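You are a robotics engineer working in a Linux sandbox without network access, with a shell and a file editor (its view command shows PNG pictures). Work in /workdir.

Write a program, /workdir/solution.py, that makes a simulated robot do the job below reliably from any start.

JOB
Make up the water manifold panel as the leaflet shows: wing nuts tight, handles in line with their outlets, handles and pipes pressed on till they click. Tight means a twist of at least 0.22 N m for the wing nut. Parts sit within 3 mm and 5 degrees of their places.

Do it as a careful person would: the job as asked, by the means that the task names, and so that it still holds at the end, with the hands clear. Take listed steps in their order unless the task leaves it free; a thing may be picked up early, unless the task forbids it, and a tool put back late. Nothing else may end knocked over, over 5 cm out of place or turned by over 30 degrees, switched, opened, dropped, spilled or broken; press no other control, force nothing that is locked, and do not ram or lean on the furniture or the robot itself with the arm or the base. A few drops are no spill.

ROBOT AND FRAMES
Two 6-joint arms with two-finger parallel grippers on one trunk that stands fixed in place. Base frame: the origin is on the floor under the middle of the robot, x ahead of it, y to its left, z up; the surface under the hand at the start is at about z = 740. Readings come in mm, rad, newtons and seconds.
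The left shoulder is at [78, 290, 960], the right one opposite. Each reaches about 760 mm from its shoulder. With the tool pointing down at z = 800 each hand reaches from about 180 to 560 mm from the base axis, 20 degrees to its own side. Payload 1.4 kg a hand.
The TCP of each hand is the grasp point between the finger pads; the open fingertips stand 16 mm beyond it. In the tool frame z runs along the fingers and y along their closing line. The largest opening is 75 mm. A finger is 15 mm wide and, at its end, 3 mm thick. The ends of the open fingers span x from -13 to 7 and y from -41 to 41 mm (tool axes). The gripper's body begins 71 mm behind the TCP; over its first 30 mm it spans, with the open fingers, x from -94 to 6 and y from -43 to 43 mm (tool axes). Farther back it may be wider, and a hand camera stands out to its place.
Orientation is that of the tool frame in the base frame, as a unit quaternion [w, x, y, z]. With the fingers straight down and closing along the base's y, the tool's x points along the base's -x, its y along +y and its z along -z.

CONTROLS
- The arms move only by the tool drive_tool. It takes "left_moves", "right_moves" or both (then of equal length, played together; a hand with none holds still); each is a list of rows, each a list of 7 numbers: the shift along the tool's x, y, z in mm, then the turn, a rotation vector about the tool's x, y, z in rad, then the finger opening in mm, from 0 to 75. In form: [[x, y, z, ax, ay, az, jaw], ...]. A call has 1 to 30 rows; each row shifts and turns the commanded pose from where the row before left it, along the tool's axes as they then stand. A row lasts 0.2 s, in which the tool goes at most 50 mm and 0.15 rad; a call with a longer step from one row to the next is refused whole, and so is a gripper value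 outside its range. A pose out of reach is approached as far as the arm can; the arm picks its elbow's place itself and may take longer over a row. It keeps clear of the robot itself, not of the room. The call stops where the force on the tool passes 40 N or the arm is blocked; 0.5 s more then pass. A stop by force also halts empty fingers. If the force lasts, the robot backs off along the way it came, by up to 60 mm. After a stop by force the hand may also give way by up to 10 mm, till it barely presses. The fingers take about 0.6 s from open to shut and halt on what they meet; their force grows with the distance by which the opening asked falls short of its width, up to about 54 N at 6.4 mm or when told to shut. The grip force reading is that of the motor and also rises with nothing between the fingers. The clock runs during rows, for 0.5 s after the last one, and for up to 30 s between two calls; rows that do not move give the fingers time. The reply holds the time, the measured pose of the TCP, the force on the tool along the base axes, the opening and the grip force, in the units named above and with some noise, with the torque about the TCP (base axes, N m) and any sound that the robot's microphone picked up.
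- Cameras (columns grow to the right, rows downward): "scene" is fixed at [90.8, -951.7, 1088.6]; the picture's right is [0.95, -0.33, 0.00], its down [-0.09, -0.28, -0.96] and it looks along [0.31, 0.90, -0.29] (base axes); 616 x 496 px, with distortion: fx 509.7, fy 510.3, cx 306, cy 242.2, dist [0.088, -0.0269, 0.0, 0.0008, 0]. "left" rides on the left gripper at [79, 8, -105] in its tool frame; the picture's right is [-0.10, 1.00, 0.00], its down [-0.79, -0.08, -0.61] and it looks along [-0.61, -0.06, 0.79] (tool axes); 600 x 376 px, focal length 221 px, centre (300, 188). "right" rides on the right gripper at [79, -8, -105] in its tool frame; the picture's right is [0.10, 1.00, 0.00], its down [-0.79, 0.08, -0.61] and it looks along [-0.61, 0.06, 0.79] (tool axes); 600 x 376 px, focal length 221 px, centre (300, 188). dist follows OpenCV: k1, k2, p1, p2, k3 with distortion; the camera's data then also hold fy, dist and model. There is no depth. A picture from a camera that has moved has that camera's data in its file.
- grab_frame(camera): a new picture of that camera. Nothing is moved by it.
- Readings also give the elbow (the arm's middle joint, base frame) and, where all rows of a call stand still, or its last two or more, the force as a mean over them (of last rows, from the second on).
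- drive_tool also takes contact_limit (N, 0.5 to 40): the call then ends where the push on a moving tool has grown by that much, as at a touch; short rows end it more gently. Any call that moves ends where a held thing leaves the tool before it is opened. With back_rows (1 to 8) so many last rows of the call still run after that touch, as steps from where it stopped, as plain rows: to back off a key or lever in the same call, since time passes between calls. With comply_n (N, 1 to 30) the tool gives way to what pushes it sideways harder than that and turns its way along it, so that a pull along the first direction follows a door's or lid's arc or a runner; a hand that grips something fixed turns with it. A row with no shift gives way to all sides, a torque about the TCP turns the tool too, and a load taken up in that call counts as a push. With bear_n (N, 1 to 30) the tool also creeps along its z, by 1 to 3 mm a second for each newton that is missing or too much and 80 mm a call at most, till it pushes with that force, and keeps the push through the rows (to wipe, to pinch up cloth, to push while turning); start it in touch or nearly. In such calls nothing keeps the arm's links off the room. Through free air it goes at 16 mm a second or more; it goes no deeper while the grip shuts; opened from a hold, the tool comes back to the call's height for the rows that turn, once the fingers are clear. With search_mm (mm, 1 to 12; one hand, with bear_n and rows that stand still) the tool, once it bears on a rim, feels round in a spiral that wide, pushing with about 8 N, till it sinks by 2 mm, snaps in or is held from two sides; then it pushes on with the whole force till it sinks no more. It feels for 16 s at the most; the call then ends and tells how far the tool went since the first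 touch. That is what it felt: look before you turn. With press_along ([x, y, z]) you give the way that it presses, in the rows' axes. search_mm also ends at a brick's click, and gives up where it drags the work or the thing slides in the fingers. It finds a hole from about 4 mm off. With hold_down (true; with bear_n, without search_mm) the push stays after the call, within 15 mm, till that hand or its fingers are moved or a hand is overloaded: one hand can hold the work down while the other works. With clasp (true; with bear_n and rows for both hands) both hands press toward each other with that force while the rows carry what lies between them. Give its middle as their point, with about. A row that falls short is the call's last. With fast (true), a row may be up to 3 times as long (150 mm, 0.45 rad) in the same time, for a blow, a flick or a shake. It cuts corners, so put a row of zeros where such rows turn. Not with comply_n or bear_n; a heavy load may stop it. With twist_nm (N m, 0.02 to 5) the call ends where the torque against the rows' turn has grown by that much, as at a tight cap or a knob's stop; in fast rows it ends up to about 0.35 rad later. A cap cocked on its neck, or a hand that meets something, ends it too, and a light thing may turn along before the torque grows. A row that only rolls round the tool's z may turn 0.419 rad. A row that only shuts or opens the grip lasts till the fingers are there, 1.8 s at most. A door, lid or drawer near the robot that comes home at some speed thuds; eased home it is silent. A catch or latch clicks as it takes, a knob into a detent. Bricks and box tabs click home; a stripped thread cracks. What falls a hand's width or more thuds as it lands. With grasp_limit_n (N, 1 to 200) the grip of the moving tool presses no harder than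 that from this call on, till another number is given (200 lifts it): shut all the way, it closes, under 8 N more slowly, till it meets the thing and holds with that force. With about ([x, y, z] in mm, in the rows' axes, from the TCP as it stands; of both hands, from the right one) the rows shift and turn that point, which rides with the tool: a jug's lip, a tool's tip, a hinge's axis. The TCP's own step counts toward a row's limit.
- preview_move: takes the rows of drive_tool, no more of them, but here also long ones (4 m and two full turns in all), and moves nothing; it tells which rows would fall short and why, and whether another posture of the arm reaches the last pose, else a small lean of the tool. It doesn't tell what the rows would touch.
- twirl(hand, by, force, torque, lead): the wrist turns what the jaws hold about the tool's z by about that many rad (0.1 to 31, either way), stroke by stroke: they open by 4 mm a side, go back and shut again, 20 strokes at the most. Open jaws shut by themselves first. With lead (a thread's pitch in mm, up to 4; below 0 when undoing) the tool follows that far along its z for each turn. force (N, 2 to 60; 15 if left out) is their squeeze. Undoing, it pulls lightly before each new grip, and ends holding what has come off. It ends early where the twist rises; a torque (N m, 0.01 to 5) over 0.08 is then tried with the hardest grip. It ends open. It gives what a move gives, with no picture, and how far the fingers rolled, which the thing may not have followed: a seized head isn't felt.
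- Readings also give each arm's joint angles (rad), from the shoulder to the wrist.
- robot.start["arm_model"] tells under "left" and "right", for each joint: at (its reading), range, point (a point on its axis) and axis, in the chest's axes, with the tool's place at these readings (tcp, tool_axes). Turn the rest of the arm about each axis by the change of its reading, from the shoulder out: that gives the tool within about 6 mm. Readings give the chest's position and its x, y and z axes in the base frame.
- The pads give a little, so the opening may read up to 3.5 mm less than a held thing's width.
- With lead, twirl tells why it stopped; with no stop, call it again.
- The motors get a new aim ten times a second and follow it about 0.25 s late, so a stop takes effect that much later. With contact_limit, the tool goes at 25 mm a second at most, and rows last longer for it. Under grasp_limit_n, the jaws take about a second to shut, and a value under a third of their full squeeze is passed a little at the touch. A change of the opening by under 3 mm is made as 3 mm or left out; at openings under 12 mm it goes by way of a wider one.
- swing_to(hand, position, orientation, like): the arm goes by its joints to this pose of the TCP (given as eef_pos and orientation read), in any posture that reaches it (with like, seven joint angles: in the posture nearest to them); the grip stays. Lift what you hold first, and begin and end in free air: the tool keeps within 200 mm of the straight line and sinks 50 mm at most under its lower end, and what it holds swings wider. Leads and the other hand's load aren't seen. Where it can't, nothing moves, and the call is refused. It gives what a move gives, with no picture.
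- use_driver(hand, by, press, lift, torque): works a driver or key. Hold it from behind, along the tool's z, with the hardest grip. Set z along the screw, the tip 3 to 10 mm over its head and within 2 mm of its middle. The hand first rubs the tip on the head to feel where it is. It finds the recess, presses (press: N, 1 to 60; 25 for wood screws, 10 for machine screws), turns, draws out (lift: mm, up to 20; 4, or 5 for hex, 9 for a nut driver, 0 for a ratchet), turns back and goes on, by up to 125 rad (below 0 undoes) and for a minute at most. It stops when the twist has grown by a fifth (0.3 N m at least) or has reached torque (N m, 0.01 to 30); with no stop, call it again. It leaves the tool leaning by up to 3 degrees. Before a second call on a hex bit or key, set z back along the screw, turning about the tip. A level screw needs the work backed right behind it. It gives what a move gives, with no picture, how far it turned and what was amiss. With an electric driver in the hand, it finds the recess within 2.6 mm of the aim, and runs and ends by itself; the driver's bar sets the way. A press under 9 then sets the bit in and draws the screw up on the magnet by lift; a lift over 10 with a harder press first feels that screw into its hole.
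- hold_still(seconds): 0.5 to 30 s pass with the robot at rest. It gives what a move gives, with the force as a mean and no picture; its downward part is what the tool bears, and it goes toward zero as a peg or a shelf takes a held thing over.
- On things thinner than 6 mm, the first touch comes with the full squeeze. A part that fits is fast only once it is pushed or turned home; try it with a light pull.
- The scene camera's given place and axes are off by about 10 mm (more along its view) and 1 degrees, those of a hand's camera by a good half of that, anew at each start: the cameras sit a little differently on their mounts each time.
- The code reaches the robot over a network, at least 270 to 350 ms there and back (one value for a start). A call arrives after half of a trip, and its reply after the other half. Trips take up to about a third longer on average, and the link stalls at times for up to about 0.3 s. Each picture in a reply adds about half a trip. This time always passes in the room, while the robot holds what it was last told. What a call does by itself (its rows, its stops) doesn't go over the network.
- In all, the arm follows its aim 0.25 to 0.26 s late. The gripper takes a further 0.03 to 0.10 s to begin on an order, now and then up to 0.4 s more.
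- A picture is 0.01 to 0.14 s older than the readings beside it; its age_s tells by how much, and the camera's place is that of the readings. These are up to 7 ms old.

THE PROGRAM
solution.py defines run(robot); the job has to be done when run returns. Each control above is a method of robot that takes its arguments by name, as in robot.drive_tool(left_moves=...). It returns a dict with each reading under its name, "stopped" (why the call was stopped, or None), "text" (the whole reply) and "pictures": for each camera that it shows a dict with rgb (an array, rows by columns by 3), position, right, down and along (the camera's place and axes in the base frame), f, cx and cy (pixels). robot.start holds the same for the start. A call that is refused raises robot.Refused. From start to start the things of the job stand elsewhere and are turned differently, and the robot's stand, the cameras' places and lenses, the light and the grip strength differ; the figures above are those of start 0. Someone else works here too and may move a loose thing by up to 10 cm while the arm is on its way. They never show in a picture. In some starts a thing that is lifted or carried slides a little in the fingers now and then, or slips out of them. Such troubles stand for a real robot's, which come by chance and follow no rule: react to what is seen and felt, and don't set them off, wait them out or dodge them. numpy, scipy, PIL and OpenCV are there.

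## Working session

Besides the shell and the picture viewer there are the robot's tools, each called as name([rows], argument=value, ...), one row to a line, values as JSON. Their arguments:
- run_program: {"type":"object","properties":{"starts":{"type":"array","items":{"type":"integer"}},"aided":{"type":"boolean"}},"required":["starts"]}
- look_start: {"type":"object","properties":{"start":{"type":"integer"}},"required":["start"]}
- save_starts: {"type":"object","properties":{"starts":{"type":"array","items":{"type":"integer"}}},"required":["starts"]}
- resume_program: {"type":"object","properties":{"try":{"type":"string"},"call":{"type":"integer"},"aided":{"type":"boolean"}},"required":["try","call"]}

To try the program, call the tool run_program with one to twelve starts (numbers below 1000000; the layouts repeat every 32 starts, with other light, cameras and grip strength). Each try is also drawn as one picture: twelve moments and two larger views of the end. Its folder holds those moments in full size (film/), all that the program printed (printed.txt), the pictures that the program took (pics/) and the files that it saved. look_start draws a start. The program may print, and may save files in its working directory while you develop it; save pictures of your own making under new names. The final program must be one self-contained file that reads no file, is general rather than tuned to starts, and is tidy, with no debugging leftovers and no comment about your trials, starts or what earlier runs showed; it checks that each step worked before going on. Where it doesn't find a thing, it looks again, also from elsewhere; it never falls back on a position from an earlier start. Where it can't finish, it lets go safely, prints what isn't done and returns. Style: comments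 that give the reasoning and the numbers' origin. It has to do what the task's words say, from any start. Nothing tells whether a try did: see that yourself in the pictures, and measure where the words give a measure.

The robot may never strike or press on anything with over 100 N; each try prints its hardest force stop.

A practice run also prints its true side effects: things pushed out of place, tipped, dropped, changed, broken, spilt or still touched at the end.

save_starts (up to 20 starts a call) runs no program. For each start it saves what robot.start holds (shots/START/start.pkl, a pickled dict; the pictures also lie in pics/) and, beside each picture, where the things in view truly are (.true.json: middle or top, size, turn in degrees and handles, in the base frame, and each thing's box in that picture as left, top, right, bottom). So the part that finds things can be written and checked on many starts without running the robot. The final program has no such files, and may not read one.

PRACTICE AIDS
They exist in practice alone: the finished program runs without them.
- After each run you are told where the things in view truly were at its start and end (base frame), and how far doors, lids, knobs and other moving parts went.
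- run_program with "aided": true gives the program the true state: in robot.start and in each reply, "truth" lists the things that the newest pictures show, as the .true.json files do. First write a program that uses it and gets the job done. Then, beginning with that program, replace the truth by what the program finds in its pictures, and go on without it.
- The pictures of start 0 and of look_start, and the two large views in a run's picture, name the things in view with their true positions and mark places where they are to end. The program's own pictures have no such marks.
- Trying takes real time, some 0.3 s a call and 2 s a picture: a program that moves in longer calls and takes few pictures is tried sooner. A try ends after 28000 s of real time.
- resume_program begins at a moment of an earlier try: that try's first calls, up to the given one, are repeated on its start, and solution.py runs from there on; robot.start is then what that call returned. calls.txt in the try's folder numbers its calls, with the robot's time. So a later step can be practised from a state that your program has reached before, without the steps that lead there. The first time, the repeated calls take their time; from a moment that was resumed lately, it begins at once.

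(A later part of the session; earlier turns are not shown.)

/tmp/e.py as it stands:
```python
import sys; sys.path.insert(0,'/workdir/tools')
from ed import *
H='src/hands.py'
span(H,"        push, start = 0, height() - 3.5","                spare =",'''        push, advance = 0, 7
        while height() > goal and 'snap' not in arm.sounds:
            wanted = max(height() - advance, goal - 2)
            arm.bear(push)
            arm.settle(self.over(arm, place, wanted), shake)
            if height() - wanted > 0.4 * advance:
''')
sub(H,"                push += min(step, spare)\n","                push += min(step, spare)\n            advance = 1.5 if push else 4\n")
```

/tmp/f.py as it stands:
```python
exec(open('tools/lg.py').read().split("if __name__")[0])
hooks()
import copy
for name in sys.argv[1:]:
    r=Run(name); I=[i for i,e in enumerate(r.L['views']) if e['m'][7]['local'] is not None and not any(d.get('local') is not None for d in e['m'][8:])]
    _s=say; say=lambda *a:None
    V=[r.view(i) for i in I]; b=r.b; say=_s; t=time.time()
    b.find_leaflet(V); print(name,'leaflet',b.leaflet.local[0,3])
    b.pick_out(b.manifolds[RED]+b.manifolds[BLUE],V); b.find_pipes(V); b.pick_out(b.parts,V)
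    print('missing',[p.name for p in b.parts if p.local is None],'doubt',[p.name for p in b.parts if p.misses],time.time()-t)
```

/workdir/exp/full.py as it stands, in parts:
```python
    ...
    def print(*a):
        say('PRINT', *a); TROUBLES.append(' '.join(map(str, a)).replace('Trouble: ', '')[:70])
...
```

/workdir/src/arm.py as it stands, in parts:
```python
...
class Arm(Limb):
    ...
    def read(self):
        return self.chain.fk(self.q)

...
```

run_program(starts=[24,5,6,8], aided=true)

```text
start 24: the program ran to its end; ended at 2386 s after 1015 calls; force stops 0; side effects: none; picture: runs/028_start24/film.png
truly, at the start (base frame, mm): manifold panel middle [540.0, -190.0, 796.0], turned -90.0 degrees; hot manifold middle [581.0, -413.0, 779.0], turned 180.0 degrees; clamp bar middle [387.0, -447.0, 760.0], turned -145.0 degrees; cold manifold middle [581.0, 33.0, 779.0], turned 0.0 degrees; clamp bar middle [478.0, 140.0, 760.0], turned 0.0 degrees; wing nut middle [471.0, -562.0, 761.0], turned -107.0 degrees; red valve handle middle [357.0, -147.0, 749.0], turned 43.0 degrees; red pipe stub middle [665.0, -535.0, 799.0], turned -90.0 degrees; red valve handle middle [361.0, -541.0, 749.0], turned 21.0 degrees; red pipe stub middle [605.0, -535.0, 799.0], turned -90.0 degrees; red valve handle middle [356.0, -288.0, 748.0], turned -48.0 degrees; red pipe stub middle [545.0, -535.0, 799.0], turned -90.0 degrees; wing nut middle [413.0, 140.0, 761.0], turned -7.0 degrees; blue valve handle middle [423.0, 2.0, 763.0], turned -40.0 degrees; blue pipe stub middle [665.0, 155.0, 799.0], turned -90.0 degrees; blue valve handle middle [376.0, -58.0, 763.0], turned 11.0 degrees
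truly, at the end (base frame, mm): manifold panel middle [540.0, -191.0, 796.0], turned -90.0 degrees; hot manifold middle [606.0, -186.0, 803.0], turned -90.0 degrees; clamp bar middle [541.0, -283.0, 818.0], turned -92.0 degrees; cold manifold middle [474.0, -184.0, 803.0], turned 90.0 degrees; clamp bar middle [540.0, -99.0, 818.0], turned -90.0 degrees; wing nut middle [541.0, -283.0, 840.0], turned -5.0 degrees; red valve handle middle [607.0, -192.0, 820.0], turned 87.0 degrees; red pipe stub middle [648.0, -142.0, 854.0], turned -48.0 degrees; red valve handle middle [607.0, -142.0, 820.0], turned 91.0 degrees; red pipe stub middle [648.0, -192.0, 854.0], turned -47.0 degrees; red valve handle middle [607.0, -242.0, 820.0], turned -90.0 degrees; red pipe stub middle [648.0, -242.0, 854.0], turned -51.0 degrees; wing nut middle [540.0, -99.0, 840.0], turned 47.0 degrees; blue valve handle middle [473.0, -190.0, 820.0], turned -89.0 degrees; blue pipe stub middle [432.0, -240.0, 854.0], turned -149.0 degrees; blue valve handle middle [473.0, -240.0, 820.0], turned -88.0 degrees
9 troubles: the grip on the wing nut reads 0.0 mm; the grip on the wing nut reads 19.6 mm; the grip on the wing nut reads 18.5 mm; I find no way to grip the wing nut and put it in place; I find no way to grip the wing nut and put it in place; the grip on the wing nut reads 2.5 mm; the blue handle has turned out of line; The panel is made up.

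start 5: the program ran to its end; ended at 2648 s after 1068 calls; force stops 0; side effects: none; picture: runs/028_start5/film.png
truly, at the start (base frame, mm): manifold panel middle [509.0, -185.0, 796.0], turned 96.0 degrees; hot manifold middle [534.0, -398.0, 779.0], turned -178.0 degrees; clamp bar middle [484.0, -560.0, 760.0], turned 92.0 degrees; cold manifold middle [522.0, 47.0, 779.0], turned 2.0 degrees; clamp bar middle [416.0, 151.0, 760.0], turned 2.0 degrees; wing nut middle [360.0, -510.0, 761.0], turned -45.0 degrees; red valve handle middle [364.0, -360.0, 763.0], turned -88.0 degrees; red pipe stub middle [622.0, -518.0, 799.0], turned -88.0 degrees; red valve handle middle [417.0, -504.0, 763.0], turned 106.0 degrees; red pipe stub middle [562.0, -520.0, 799.0], turned -88.0 degrees; red valve handle middle [304.0, -365.0, 748.0], turned 104.0 degrees; red pipe stub middle [502.0, -521.0, 799.0], turned -88.0 degrees; wing nut middle [352.0, 175.0, 764.0], turned -88.0 degrees; blue valve handle middle [379.0, 6.0, 763.0], turned 6.0 degrees; blue pipe stub middle [603.0, 172.0, 799.0], turned -88.0 degrees; blue valve handle middle [329.0, -212.0, 763.0], turned 23.0 degrees
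truly, at the end (base frame, mm): manifold panel middle [509.0, -184.0, 796.0], turned 96.0 degrees; hot manifold middle [444.0, -196.0, 803.0], turned 96.0 degrees; clamp bar middle [500.0, -92.0, 818.0], turned 95.0 degrees; cold manifold middle [575.0, -184.0, 803.0], turned -84.0 degrees; clamp bar middle [519.0, -276.0, 818.0], turned -84.0 degrees; wing nut middle [519.0, -276.0, 840.0], turned 155.0 degrees; red valve handle middle [447.0, -240.0, 820.0], turned -85.0 degrees; red valve handle middle [443.0, -190.0, 820.0], turned 95.0 degrees; red pipe stub middle [407.0, -244.0, 854.0], turned -41.0 degrees; red valve handle middle [438.0, -140.0, 820.0], turned -86.0 degrees; red pipe stub middle [402.0, -194.0, 854.0], turned -39.0 degrees; wing nut middle [500.0, -93.0, 840.0], turned 9.0 degrees; blue valve handle middle [576.0, -178.0, 820.0], turned -83.0 degrees; blue pipe stub middle [611.0, -124.0, 854.0], turned 150.0 degrees; blue valve handle middle [581.0, -228.0, 820.0], turned 97.0 degrees; blue pipe stub middle [616.0, -174.0, 854.0], turned -113.0 degrees
9 troubles: I find no way to grip the clamp bar and put it in place; the clamp bar lies otherwise than I planned for; the grip on the clamp bar reads 8.3 mm; I find no way to grip the clamp bar and put it in place; the grip on the clamp bar reads 0.0 mm; I find no way to grip the clamp bar and put it in place; the red handle has turned out of line; The panel is made up.

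start 6: the program ran to its end; ended at 3176 s after 1385 calls; force stops 0; side effects: none; picture: runs/028_start6/film.png
truly, at the start (base frame, mm): manifold panel middle [391.0, -104.0, 796.0], turned -88.0 degrees; hot manifold middle [441.0, -325.0, 779.0], turned -178.0 degrees; clamp bar middle [342.0, -436.0, 760.0], turned 2.0 degrees; cold manifold middle [424.0, 120.0, 779.0], turned 2.0 degrees; clamp bar middle [252.0, 237.0, 760.0], turned 58.0 degrees; wing nut middle [300.0, -487.0, 761.0], turned -139.0 degrees; red valve handle middle [472.0, -481.0, 763.0], turned -73.0 degrees; red pipe stub middle [530.0, -444.0, 799.0], turned -88.0 degrees; red valve handle middle [208.0, -175.0, 749.0], turned -157.0 degrees; red pipe stub middle [470.0, -447.0, 799.0], turned -88.0 degrees; red valve handle middle [222.0, -409.0, 748.0], turned -173.0 degrees; red pipe stub middle [410.0, -449.0, 799.0], turned -88.0 degrees; wing nut middle [481.0, 211.0, 761.0], turned -166.0 degrees; blue valve handle middle [201.0, -131.0, 748.0], turned -97.0 degrees; blue pipe stub middle [503.0, 245.0, 799.0], turned -88.0 degrees; blue valve handle middle [224.0, 126.0, 763.0], turned 10.0 degrees
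truly, at the end (base frame, mm): manifold panel middle [392.0, -103.0, 796.0], turned -88.0 degrees; hot manifold middle [457.0, -94.0, 803.0], turned -88.0 degrees; clamp bar middle [395.0, -195.0, 818.0], turned 93.0 degrees; cold manifold middle [326.0, -100.0, 803.0], turned 92.0 degrees; clamp bar middle [389.0, -11.0, 818.0], turned 92.0 degrees; wing nut middle [388.0, -11.0, 840.0], turned 47.0 degrees; red valve handle middle [459.0, -100.0, 820.0], turned 91.0 degrees; red pipe stub middle [498.0, -48.0, 854.0], turned -14.0 degrees; red valve handle middle [461.0, -150.0, 820.0], turned 94.0 degrees; red pipe stub middle [500.0, -98.0, 854.0], turned -60.0 degrees; red valve handle middle [457.0, -50.0, 820.0], turned -88.0 degrees; red pipe stub middle [502.0, -148.0, 854.0], turned 110.0 degrees; wing nut middle [396.0, -195.0, 840.0], turned 167.0 degrees; blue valve handle middle [325.0, -106.0, 820.0], turned 93.0 degrees; blue pipe stub middle [286.0, -157.0, 854.0], turned -108.0 degrees; blue valve handle middle [323.0, -56.0, 820.0], turned 94.0 degrees
8 troubles: the wing nut does not go onto its seat; the red handle has turned out of line; the red handle does not stay as I set it down; the blue handle has turned out of line; the blue handle has turned out of line; the red handle has turned out of line; the red handle has turned out of line; The panel is made up.

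start 8: the program ran to its end; ended at 2559 s after 1034 calls; force stops 0; side effects: none; picture: runs/028_start8/film.png
truly, at the start (base frame, mm): manifold panel middle [547.0, -95.0, 796.0], turned -89.0 degrees; hot manifold middle [592.0, -317.0, 779.0], turned -179.0 degrees; clamp bar middle [491.0, -426.0, 760.0], turned 1.0 degrees; cold manifold middle [584.0, 128.0, 779.0], turned 1.0 degrees; clamp bar middle [479.0, 234.0, 760.0], turned 1.0 degrees; wing nut middle [561.0, -402.0, 761.0], turned 171.0 degrees; red valve handle middle [406.0, -319.0, 763.0], turned -78.0 degrees; red pipe stub middle [678.0, -438.0, 799.0], turned -89.0 degrees; red valve handle middle [358.0, -360.0, 748.0], turned 149.0 degrees; red pipe stub middle [618.0, -439.0, 799.0], turned -89.0 degrees; red valve handle middle [357.0, -202.0, 749.0], turned 33.0 degrees; red pipe stub middle [558.0, -440.0, 799.0], turned -89.0 degrees; wing nut middle [416.0, 257.0, 764.0], turned -89.0 degrees; blue valve handle middle [389.0, 31.0, 763.0], turned -172.0 degrees; blue pipe stub middle [666.0, 252.0, 799.0], turned -89.0 degrees; blue valve handle middle [415.0, 137.0, 763.0], turned -89.0 degrees
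truly, at the end (base frame, mm): manifold panel middle [548.0, -95.0, 796.0], turned -89.0 degrees; hot manifold middle [613.0, -89.0, 803.0], turned -89.0 degrees; clamp bar middle [550.0, -186.0, 818.0], turned 90.0 degrees; cold manifold middle [482.0, -88.0, 803.0], turned 91.0 degrees; clamp bar middle [546.0, -2.0, 818.0], turned 92.0 degrees; wing nut middle [550.0, -187.0, 840.0], turned 167.0 degrees; red valve handle middle [616.0, -145.0, 820.0], turned -90.0 degrees; red pipe stub middle [655.0, -44.0, 854.0], turned -32.0 degrees; red valve handle middle [614.0, -45.0, 820.0], turned -84.0 degrees; red pipe stub middle [656.0, -94.0, 854.0], turned -31.0 degrees; red valve handle middle [615.0, -95.0, 820.0], turned -77.0 degrees; red pipe stub middle [656.0, -144.0, 854.0], turned -33.0 degrees; wing nut middle [547.0, -3.0, 840.0], turned -119.0 degrees; blue valve handle middle [482.0, -144.0, 820.0], turned 90.0 degrees; blue pipe stub middle [441.0, -145.0, 854.0], turned -169.0 degrees; blue valve handle middle [480.0, -44.0, 820.0], turned -93.0 degrees
2 troubles: the clamp bar is not where I thought; the red handle has turned out of line; The panel is made up.
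```

```bash
cd /workdir; python3 - <<'E'
import glob,re
for f in sorted(glob.glob('runs/028*/trace.txt')):
    L=open(f).read().split('\n'); print(f)
    for i,l in enumerate(L):
        if 'POKE' in l or 'out of line' in l:
            looks=[x for x in L[max(0,i-16):i] if ' look ' in x][-3:]
            y=[re.search(r'yaw (\S+) tilt (\S+)',x) for x in looks]; y=' '.join(m[1] if m else '?' for m in y)
            if 'out of line' in l: print('  ',l.split()[0],'OUT yaws',y); continue
            j=i
            while 'HOME' not in L[j] and 'Trouble' not in L[j]: j+=1
            at=[re.search(r'at \[(.*)\]',x)[1].split() for x in L[i:j] if '   at' in x]; F=[re.search(r'push (\S+) F \[.*, (\S+)\]',x).groups() for x in L[i:j] if ' press ' in x]
            h=re.search(r'HOME (\w+ \w+) .* y(\S+) (.*)',L[j])
            print('  ',l.split()[0],' '.join(l.split()[3:]),'|',h[1] if h else L[j],'| yaws',y if h and 'handle' in h[1] else '','->',(h[2],h[3].split(']')[-1]) if h and 'handle' in h[1] else '','|',' '.join('(%s,%s,%s)'%tuple(a) for a in at[1::2]),F[-1])
E
```

```text
runs/028_start24/trace.txt
   [483 right lean 15 x up 0.18 | red handle | yaws 0 1 1 -> ('aw', '0 tilt 0') | (-0.5,-0.2,-1.3) (-0.4,-1.5,-2.6) (-1.9,-4.4,-4.7) (-3.,-4.8,-6.1) (-4.,-6.7,-11.8) ('28', '30.23')
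   [538 right lean 15 x up 0.10 | red handle | yaws 1 0 0 -> ('aw', '-3 tilt 0') | (-1.8,-0.7,-1.5) (-2.3,-2.9,-2.7) (-4.3,-5.1,-6.) (-4.6,-6.7,-11.) ('28', '26.41')
   [586 OUT yaws 0 2 2
   [626 OUT yaws -3 -3 -3
   [663 OUT yaws ? ? ?
   [688 right lean 9 x up -0.16 | blue handle | yaws 1 1 1 -> ('aw', '1 tilt 0') | (-0.1,-0.3,0.5) (-1.3,0.3,-0.9) ('21', '20.28')
   [716 right lean 29 x up -0.48 | red handle | yaws 1 1 1 -> ('aw', '1 tilt 0') | (0.3,0.2,-1.1) (0.4,0.,-3.1) (-1.3,-1.8,-6.2) ('21', '21.33')
   [746 right lean 0 x up -0.01 | blue handle | yaws 2 2 2 -> ('aw', '2 tilt 0') | (0.2,0.2,0.3) (-1.3,0.7,-0.6) (-2.3,0.5,-1.6) ('28', '28.37')
   [777 right lean 9 x up -0.16 | blue handle | yaws ? ? ? -> ('0.0', 'true?') | (-0.2,-1.,0.6) (-0.9,-1.1,-0.8) (-3.9,-1.7,-4.3) ('28', '26.82')
   [813 right lean 42 x up -0.67 | red pipe | yaws  ->  | (-0.2,1.2,7.9) (1.,-1.1,-0.2) (1.1,-1.,-3.3) ('14', '12.34')
   [845 right lean 43 x up -0.68 | red pipe | yaws  ->  | (1.8,0.3,9.9) (2.7,0.2,5.) (2.6,-0.,1.3) (5.,1.1,-4.1) ('21', '15.13')
   [882 right lean 51 x up -0.77 | red pipe | yaws  ->  | (0.6,1.6,7.) (0.9,0.6,-0.6) (0.8,1.2,-3.4) ('14', '12.64')
   [934 left lean 34 x up -0.56 | blue pipe | yaws  ->  | (-0.3,0.9,6.5) (-0.9,1.1,5.6) (-1.6,3.2,1.6) (-1.8,3.2,-0.6) (-1.7,3.1,-2.3) ('28', '28.36')
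   [972 left lean 50 x up -0.77 | blue pipe | yaws  ->  | (-0.2,-0.4,8.2) (0.2,0.,0.6) (1.3,1.4,-0.1) ('21', '22.15')
   [1002 left lean 61 x up -0.87 | blue pipe | yaws  ->  | (-0.8,-1.8,10.4) (-0.3,-0.7,2.) (1.3,0.9,-0.2) ('14', '15.51')
runs/028_start5/trace.txt
   [434 right lean 8 x up 0.05 | blue handle | yaws 1 1 1 -> ('aw', '1 tilt 0') | (-2.7,-0.5,-0.3) (-5.5,1.3,-2.) (-7.,1.3,-5.7) ('28', '25.53')
   [474 right lean 9 x up 0.01 | blue handle | yaws 1 1 1 -> ('aw', '1 tilt 0') | (-1.6,-0.,-0.6) (-2.8,2.,-0.2) ('21', '21.94')
   [531 right lean 14 x up 0.16 | blue handle | yaws ? ? ? -> ('-0.5', 'true?') | (0.3,0.2,-1.3) (0.1,0.7,-2.4) ('21', '21.51')
   [572 right lean 2 x up 0.02 | red handle | yaws 0 -1 -1 -> ('aw', '-1 tilt 0') | (-0.3,-0.6,-1.1) (-1.4,0.5,-1.) ('21', '21.86')
   [612 OUT yaws 0 0 0
   [681 OUT yaws 0 0 0
   [710 OUT yaws 3 4 4
   [742 right lean 1 x up 0.00 | red handle | yaws -2 -2 -2 -> ('aw', '-2 tilt 0') | (-0.3,0.2,0.2) (-0.9,-0.7,0.4) ('21', '21.89')
   [771 right lean 1 x up 0.02 | red handle | yaws 0 -1 -1 -> ('aw', '-1 tilt 0') | (-0.9,-0.7,0.9) (-1.8,0.1,1.) ('14', '14.96')
   [802 right lean 41 x up -0.66 | blue pipe | yaws  ->  | (0.5,-0.9,5.1) (1.4,-0.2,1.5) (1.8,-0.,0.5) (-0.7,-0.2,-2.9) (-0.6,-1.,-4.7) ('28', '29.19')
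   [842 right lean 58 x up -0.85 | blue pipe | yaws  ->  | (2.3,1.8,10.9) (1.,0.4,3.3) (0.9,-0.6,-0.9) ('14', '14.74')
   [893 right lean 42 x up -0.66 | blue pipe | yaws  ->  | (-0.4,-0.5,8.2) (0.1,0.3,1.7) (1.,-0.,0.8) (-1.,-0.3,-1.9) (-1.8,0.2,-7.4) ('28', '28.17')
   [979 right lean 1 x up 0.02 | red pipe | yaws  ->  | (0.7,-0.3,6.) (0.3,-0.5,0.9) (-0.9,1.5,-0.2) ('21', '22.55')
   [1023 right lean 20 x up 0.34 | red pipe | yaws  ->  | (-0.1,0.7,3.2) (0.1,0.4,-1.4) (-0.7,1.9,-1.7) ('21', '21.3')
   [1054 right lean 43 x up -0.68 | red pipe | yaws  ->  | (0.2,0.4,6.1) (0.6,0.5,3.4) (0.4,0.5,0.4) (1.4,-2.2,-2.6) ('21', '22.17')
runs/028_start6/trace.txt
   [467 right lean 3 x up 0.04 | red handle | yaws 0 3 3 -> ('aw', '2 tilt 0') | (-1.1,0.4,-1.1) (-1.,0.8,-2.2) ('21', '21.31')
   [524 OUT yaws 1 1 1
   [677 OUT yaws 0 0 0
   [719 right lean 2 x up 0.03 | blue handle | yaws ? ? ? -> ('-1.0', 'true?') | (-0.6,-0.3,-1.6) (-1.,0.1,-1.7) (-3.5,-0.3,-3.4) ('28', '27.12')
   [777 OUT yaws 0 2 2
   [807 OUT yaws 0 -1 -1
   [887 right lean 3 x up -0.02 | red handle | yaws 0 1 1 -> ('aw', '0 tilt 0') | (-1.2,-0.9,-2.5) (-1.9,0.5,-2.7) (-4.,0.,-5.4) ('21', '23.75')
   [924 right lean 2 x up -0.01 | blue handle | yaws 3 2 2 -> ('aw', '2 tilt 0') | (-0.5,-0.,-1.6) (-2.1,-0.,-2.4) ('21', '21.38')
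   [965 OUT yaws -1 -1 -1
   [1001 OUT yaws 1 1 1
   [1037 right lean 0 x up 0.00 | blue handle | yaws 2 1 1 -> ('aw', '1 tilt 0') | (0.2,-0.4,-0.6) (0.5,-0.3,-1.1) (-0.8,-2.,-3.3) ('28', '25.61')
   [1077 right lean 3 x up 0.02 | red handle | yaws 0 0 0 -> ('aw', '-1 tilt 0') | (-0.4,0.2,-2.2) (-0.6,0.6,-2.6) (-1.6,0.3,-4.3) ('28', '26.15')
   [1128 right lean 6 x up 0.05 | red pipe | yaws  ->  | (2.,-2.1,-2.2) (-0.5,-1.5,-3.3) (-3.3,-5.,-4.7) ('21', '21.69')
   [1173 right lean 11 x up 0.02 | red pipe | yaws  ->  | (-0.7,-0.7,0.) (-0.1,-0.6,-3.) ('14', '14.24')
   [1223 right lean 10 x up 0.12 | red pipe | yaws  ->  | (-1.,1.6,-2.7) (-1.8,1.6,-4.) ('14', '14.58')
   [1270 right lean 4 x up -0.03 | blue pipe | yaws  ->  | (-2.,3.1,-1.9) (-4.7,1.8,-1.9) (-7.,-1.,-4.4) ('28', '23.16')
   [1321 right lean 3 x up -0.01 | blue pipe | yaws  ->  | (2.3,-1.1,-2.6) (0.9,-2.4,-2.6) (-1.5,-6.,-4.8) (-2.6,-6.3,-8.1) ('28', '30.28')
   [1373 right lean 4 x up -0.06 | blue pipe | yaws  ->  | (-2.9,-2.,-1.4) (-5.8,-3.4,-1.6) (-10.1,-5.2,-4.5) ('28', '28.17')
runs/028_start8/trace.txt
   [367 OUT yaws 2 0 0
   [460 right lean 27 x up 0.21 | red handle | yaws 2 3 3 -> ('aw', '12 tilt 0') | (1.7,0.6,0.7) (-0.1,2.6,-0.2) ('28', '24.61')
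   [546 right lean 30 x up 0.31 | red handle | yaws 0 0 0 -> ('aw', '5 tilt 0') | (0.2,0.5,1.) (-2.2,3.,-0.8) ('21', '21.17')
   [588 right lean 7 x up 0.03 | blue handle | yaws 0 0 0 -> ('aw', '-4 tilt 0') | (0.2,0.1,-1.) (1.,-0.1,-1.) ('21', '21.87')
   [634 right lean 5 x up 0.03 | blue handle | yaws ? ? ? -> ('-1.5', 'true?') | (0.1,-0.6,-0.6) (1.4,-2.,-0.8) (0.9,-5.,-2.) ('28', '26.53')
   [678 right lean 2 x up -0.00 | blue handle | yaws 0 0 0 -> ('aw', '0 tilt 0') | (-0.5,0.2,-0.2) (-0.7,1.5,-0.3) ('21', '22.69')
   [727 right lean 21 x up 0.22 | red handle | yaws 1 1 1 -> ('aw', '-1 tilt 0') | (-0.3,-1.2,0.3) (-0.1,-2.4,-0.7) (-1.3,-4.2,-3.3) ('28', '26.49')
   [774 right lean 34 x up 0.20 | red pipe | yaws  ->  | (4.,0.5,0.9) (4.3,-0.5,-0.) (1.2,-6.1,-7.7) ('28', '22.67')
   [827 right lean 38 x up 0.25 | red pipe | yaws  ->  | (3.1,0.9,0.6) (2.6,1.9,-2.4) ('21', '19.15')
   [876 right lean 53 x up -0.79 | red pipe | yaws  ->  | (2.1,0.4,-0.2) (6.7,0.9,-0.7) ('21', '12.9')
   [927 right lean 8 x up 0.01 | blue pipe | yaws  ->  | (0.1,0.2,-0.1) (1.7,1.2,-0.8) ('21', '21.89')
   [976 right lean 9 x up 0.10 | blue pipe | yaws  ->  | (2.,2.6,0.1) (-2.1,3.8,-0.9) ('21', '21.19')
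   [1025 right lean 6 x up 0.01 | blue pipe | yaws  ->  | (-0.7,-0.,-1.6) (0.9,-2.2,-2.7) ('14', '15.53')
```

```bash
cd /workdir; ls; wc -l src/*.py exp/*.py; cat tools/mk.sh
```

```text
D.pkl
__pycache__
bak
exp
par.pkl
pics
runs
shots
solution.py
src
start0
tools
view
   265 src/arm.py
   228 src/find.py
   256 src/hands.py
    12 src/head.py
   299 src/job.py
   100 src/kin.py
   250 src/plan.py
   111 src/shapes.py
   101 src/solid.py
    91 src/space.py
   366 src/work.py
   455 src/world.py
    48 exp/collect.py
    36 exp/common.py
    73 exp/debug.py
    34 exp/e1.py
    17 exp/e10.py
    42 exp/e11.py
    12 exp/e2.py
    19 exp/e3.py
    22 exp/e4.py
    13 exp/e5.py
    26 exp/e6.py
    23 exp/e7.py
    19 exp/e8.py
    30 exp/e9.py
    67 exp/full.py
    18 exp/p11.py
    18 exp/p12.py
     5 exp/s1.py
  3056 total
#!/bin/sh
# mk.sh [experiment]: builds solution.py (with the development hooks if an experiment is named)
cd /workdir
F=""; for f in head kin solid shapes world find space arm plan work hands job; do [ -f src/$f.py ] && F="$F src/$f.py"; done
if [ -n "$1" ]; then cat $F exp/debug.py $(for e in "$@"; do echo exp/$e.py; done) > solution.py; else cat $F > solution.py; fi
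python3 -m py_compile solution.py
```

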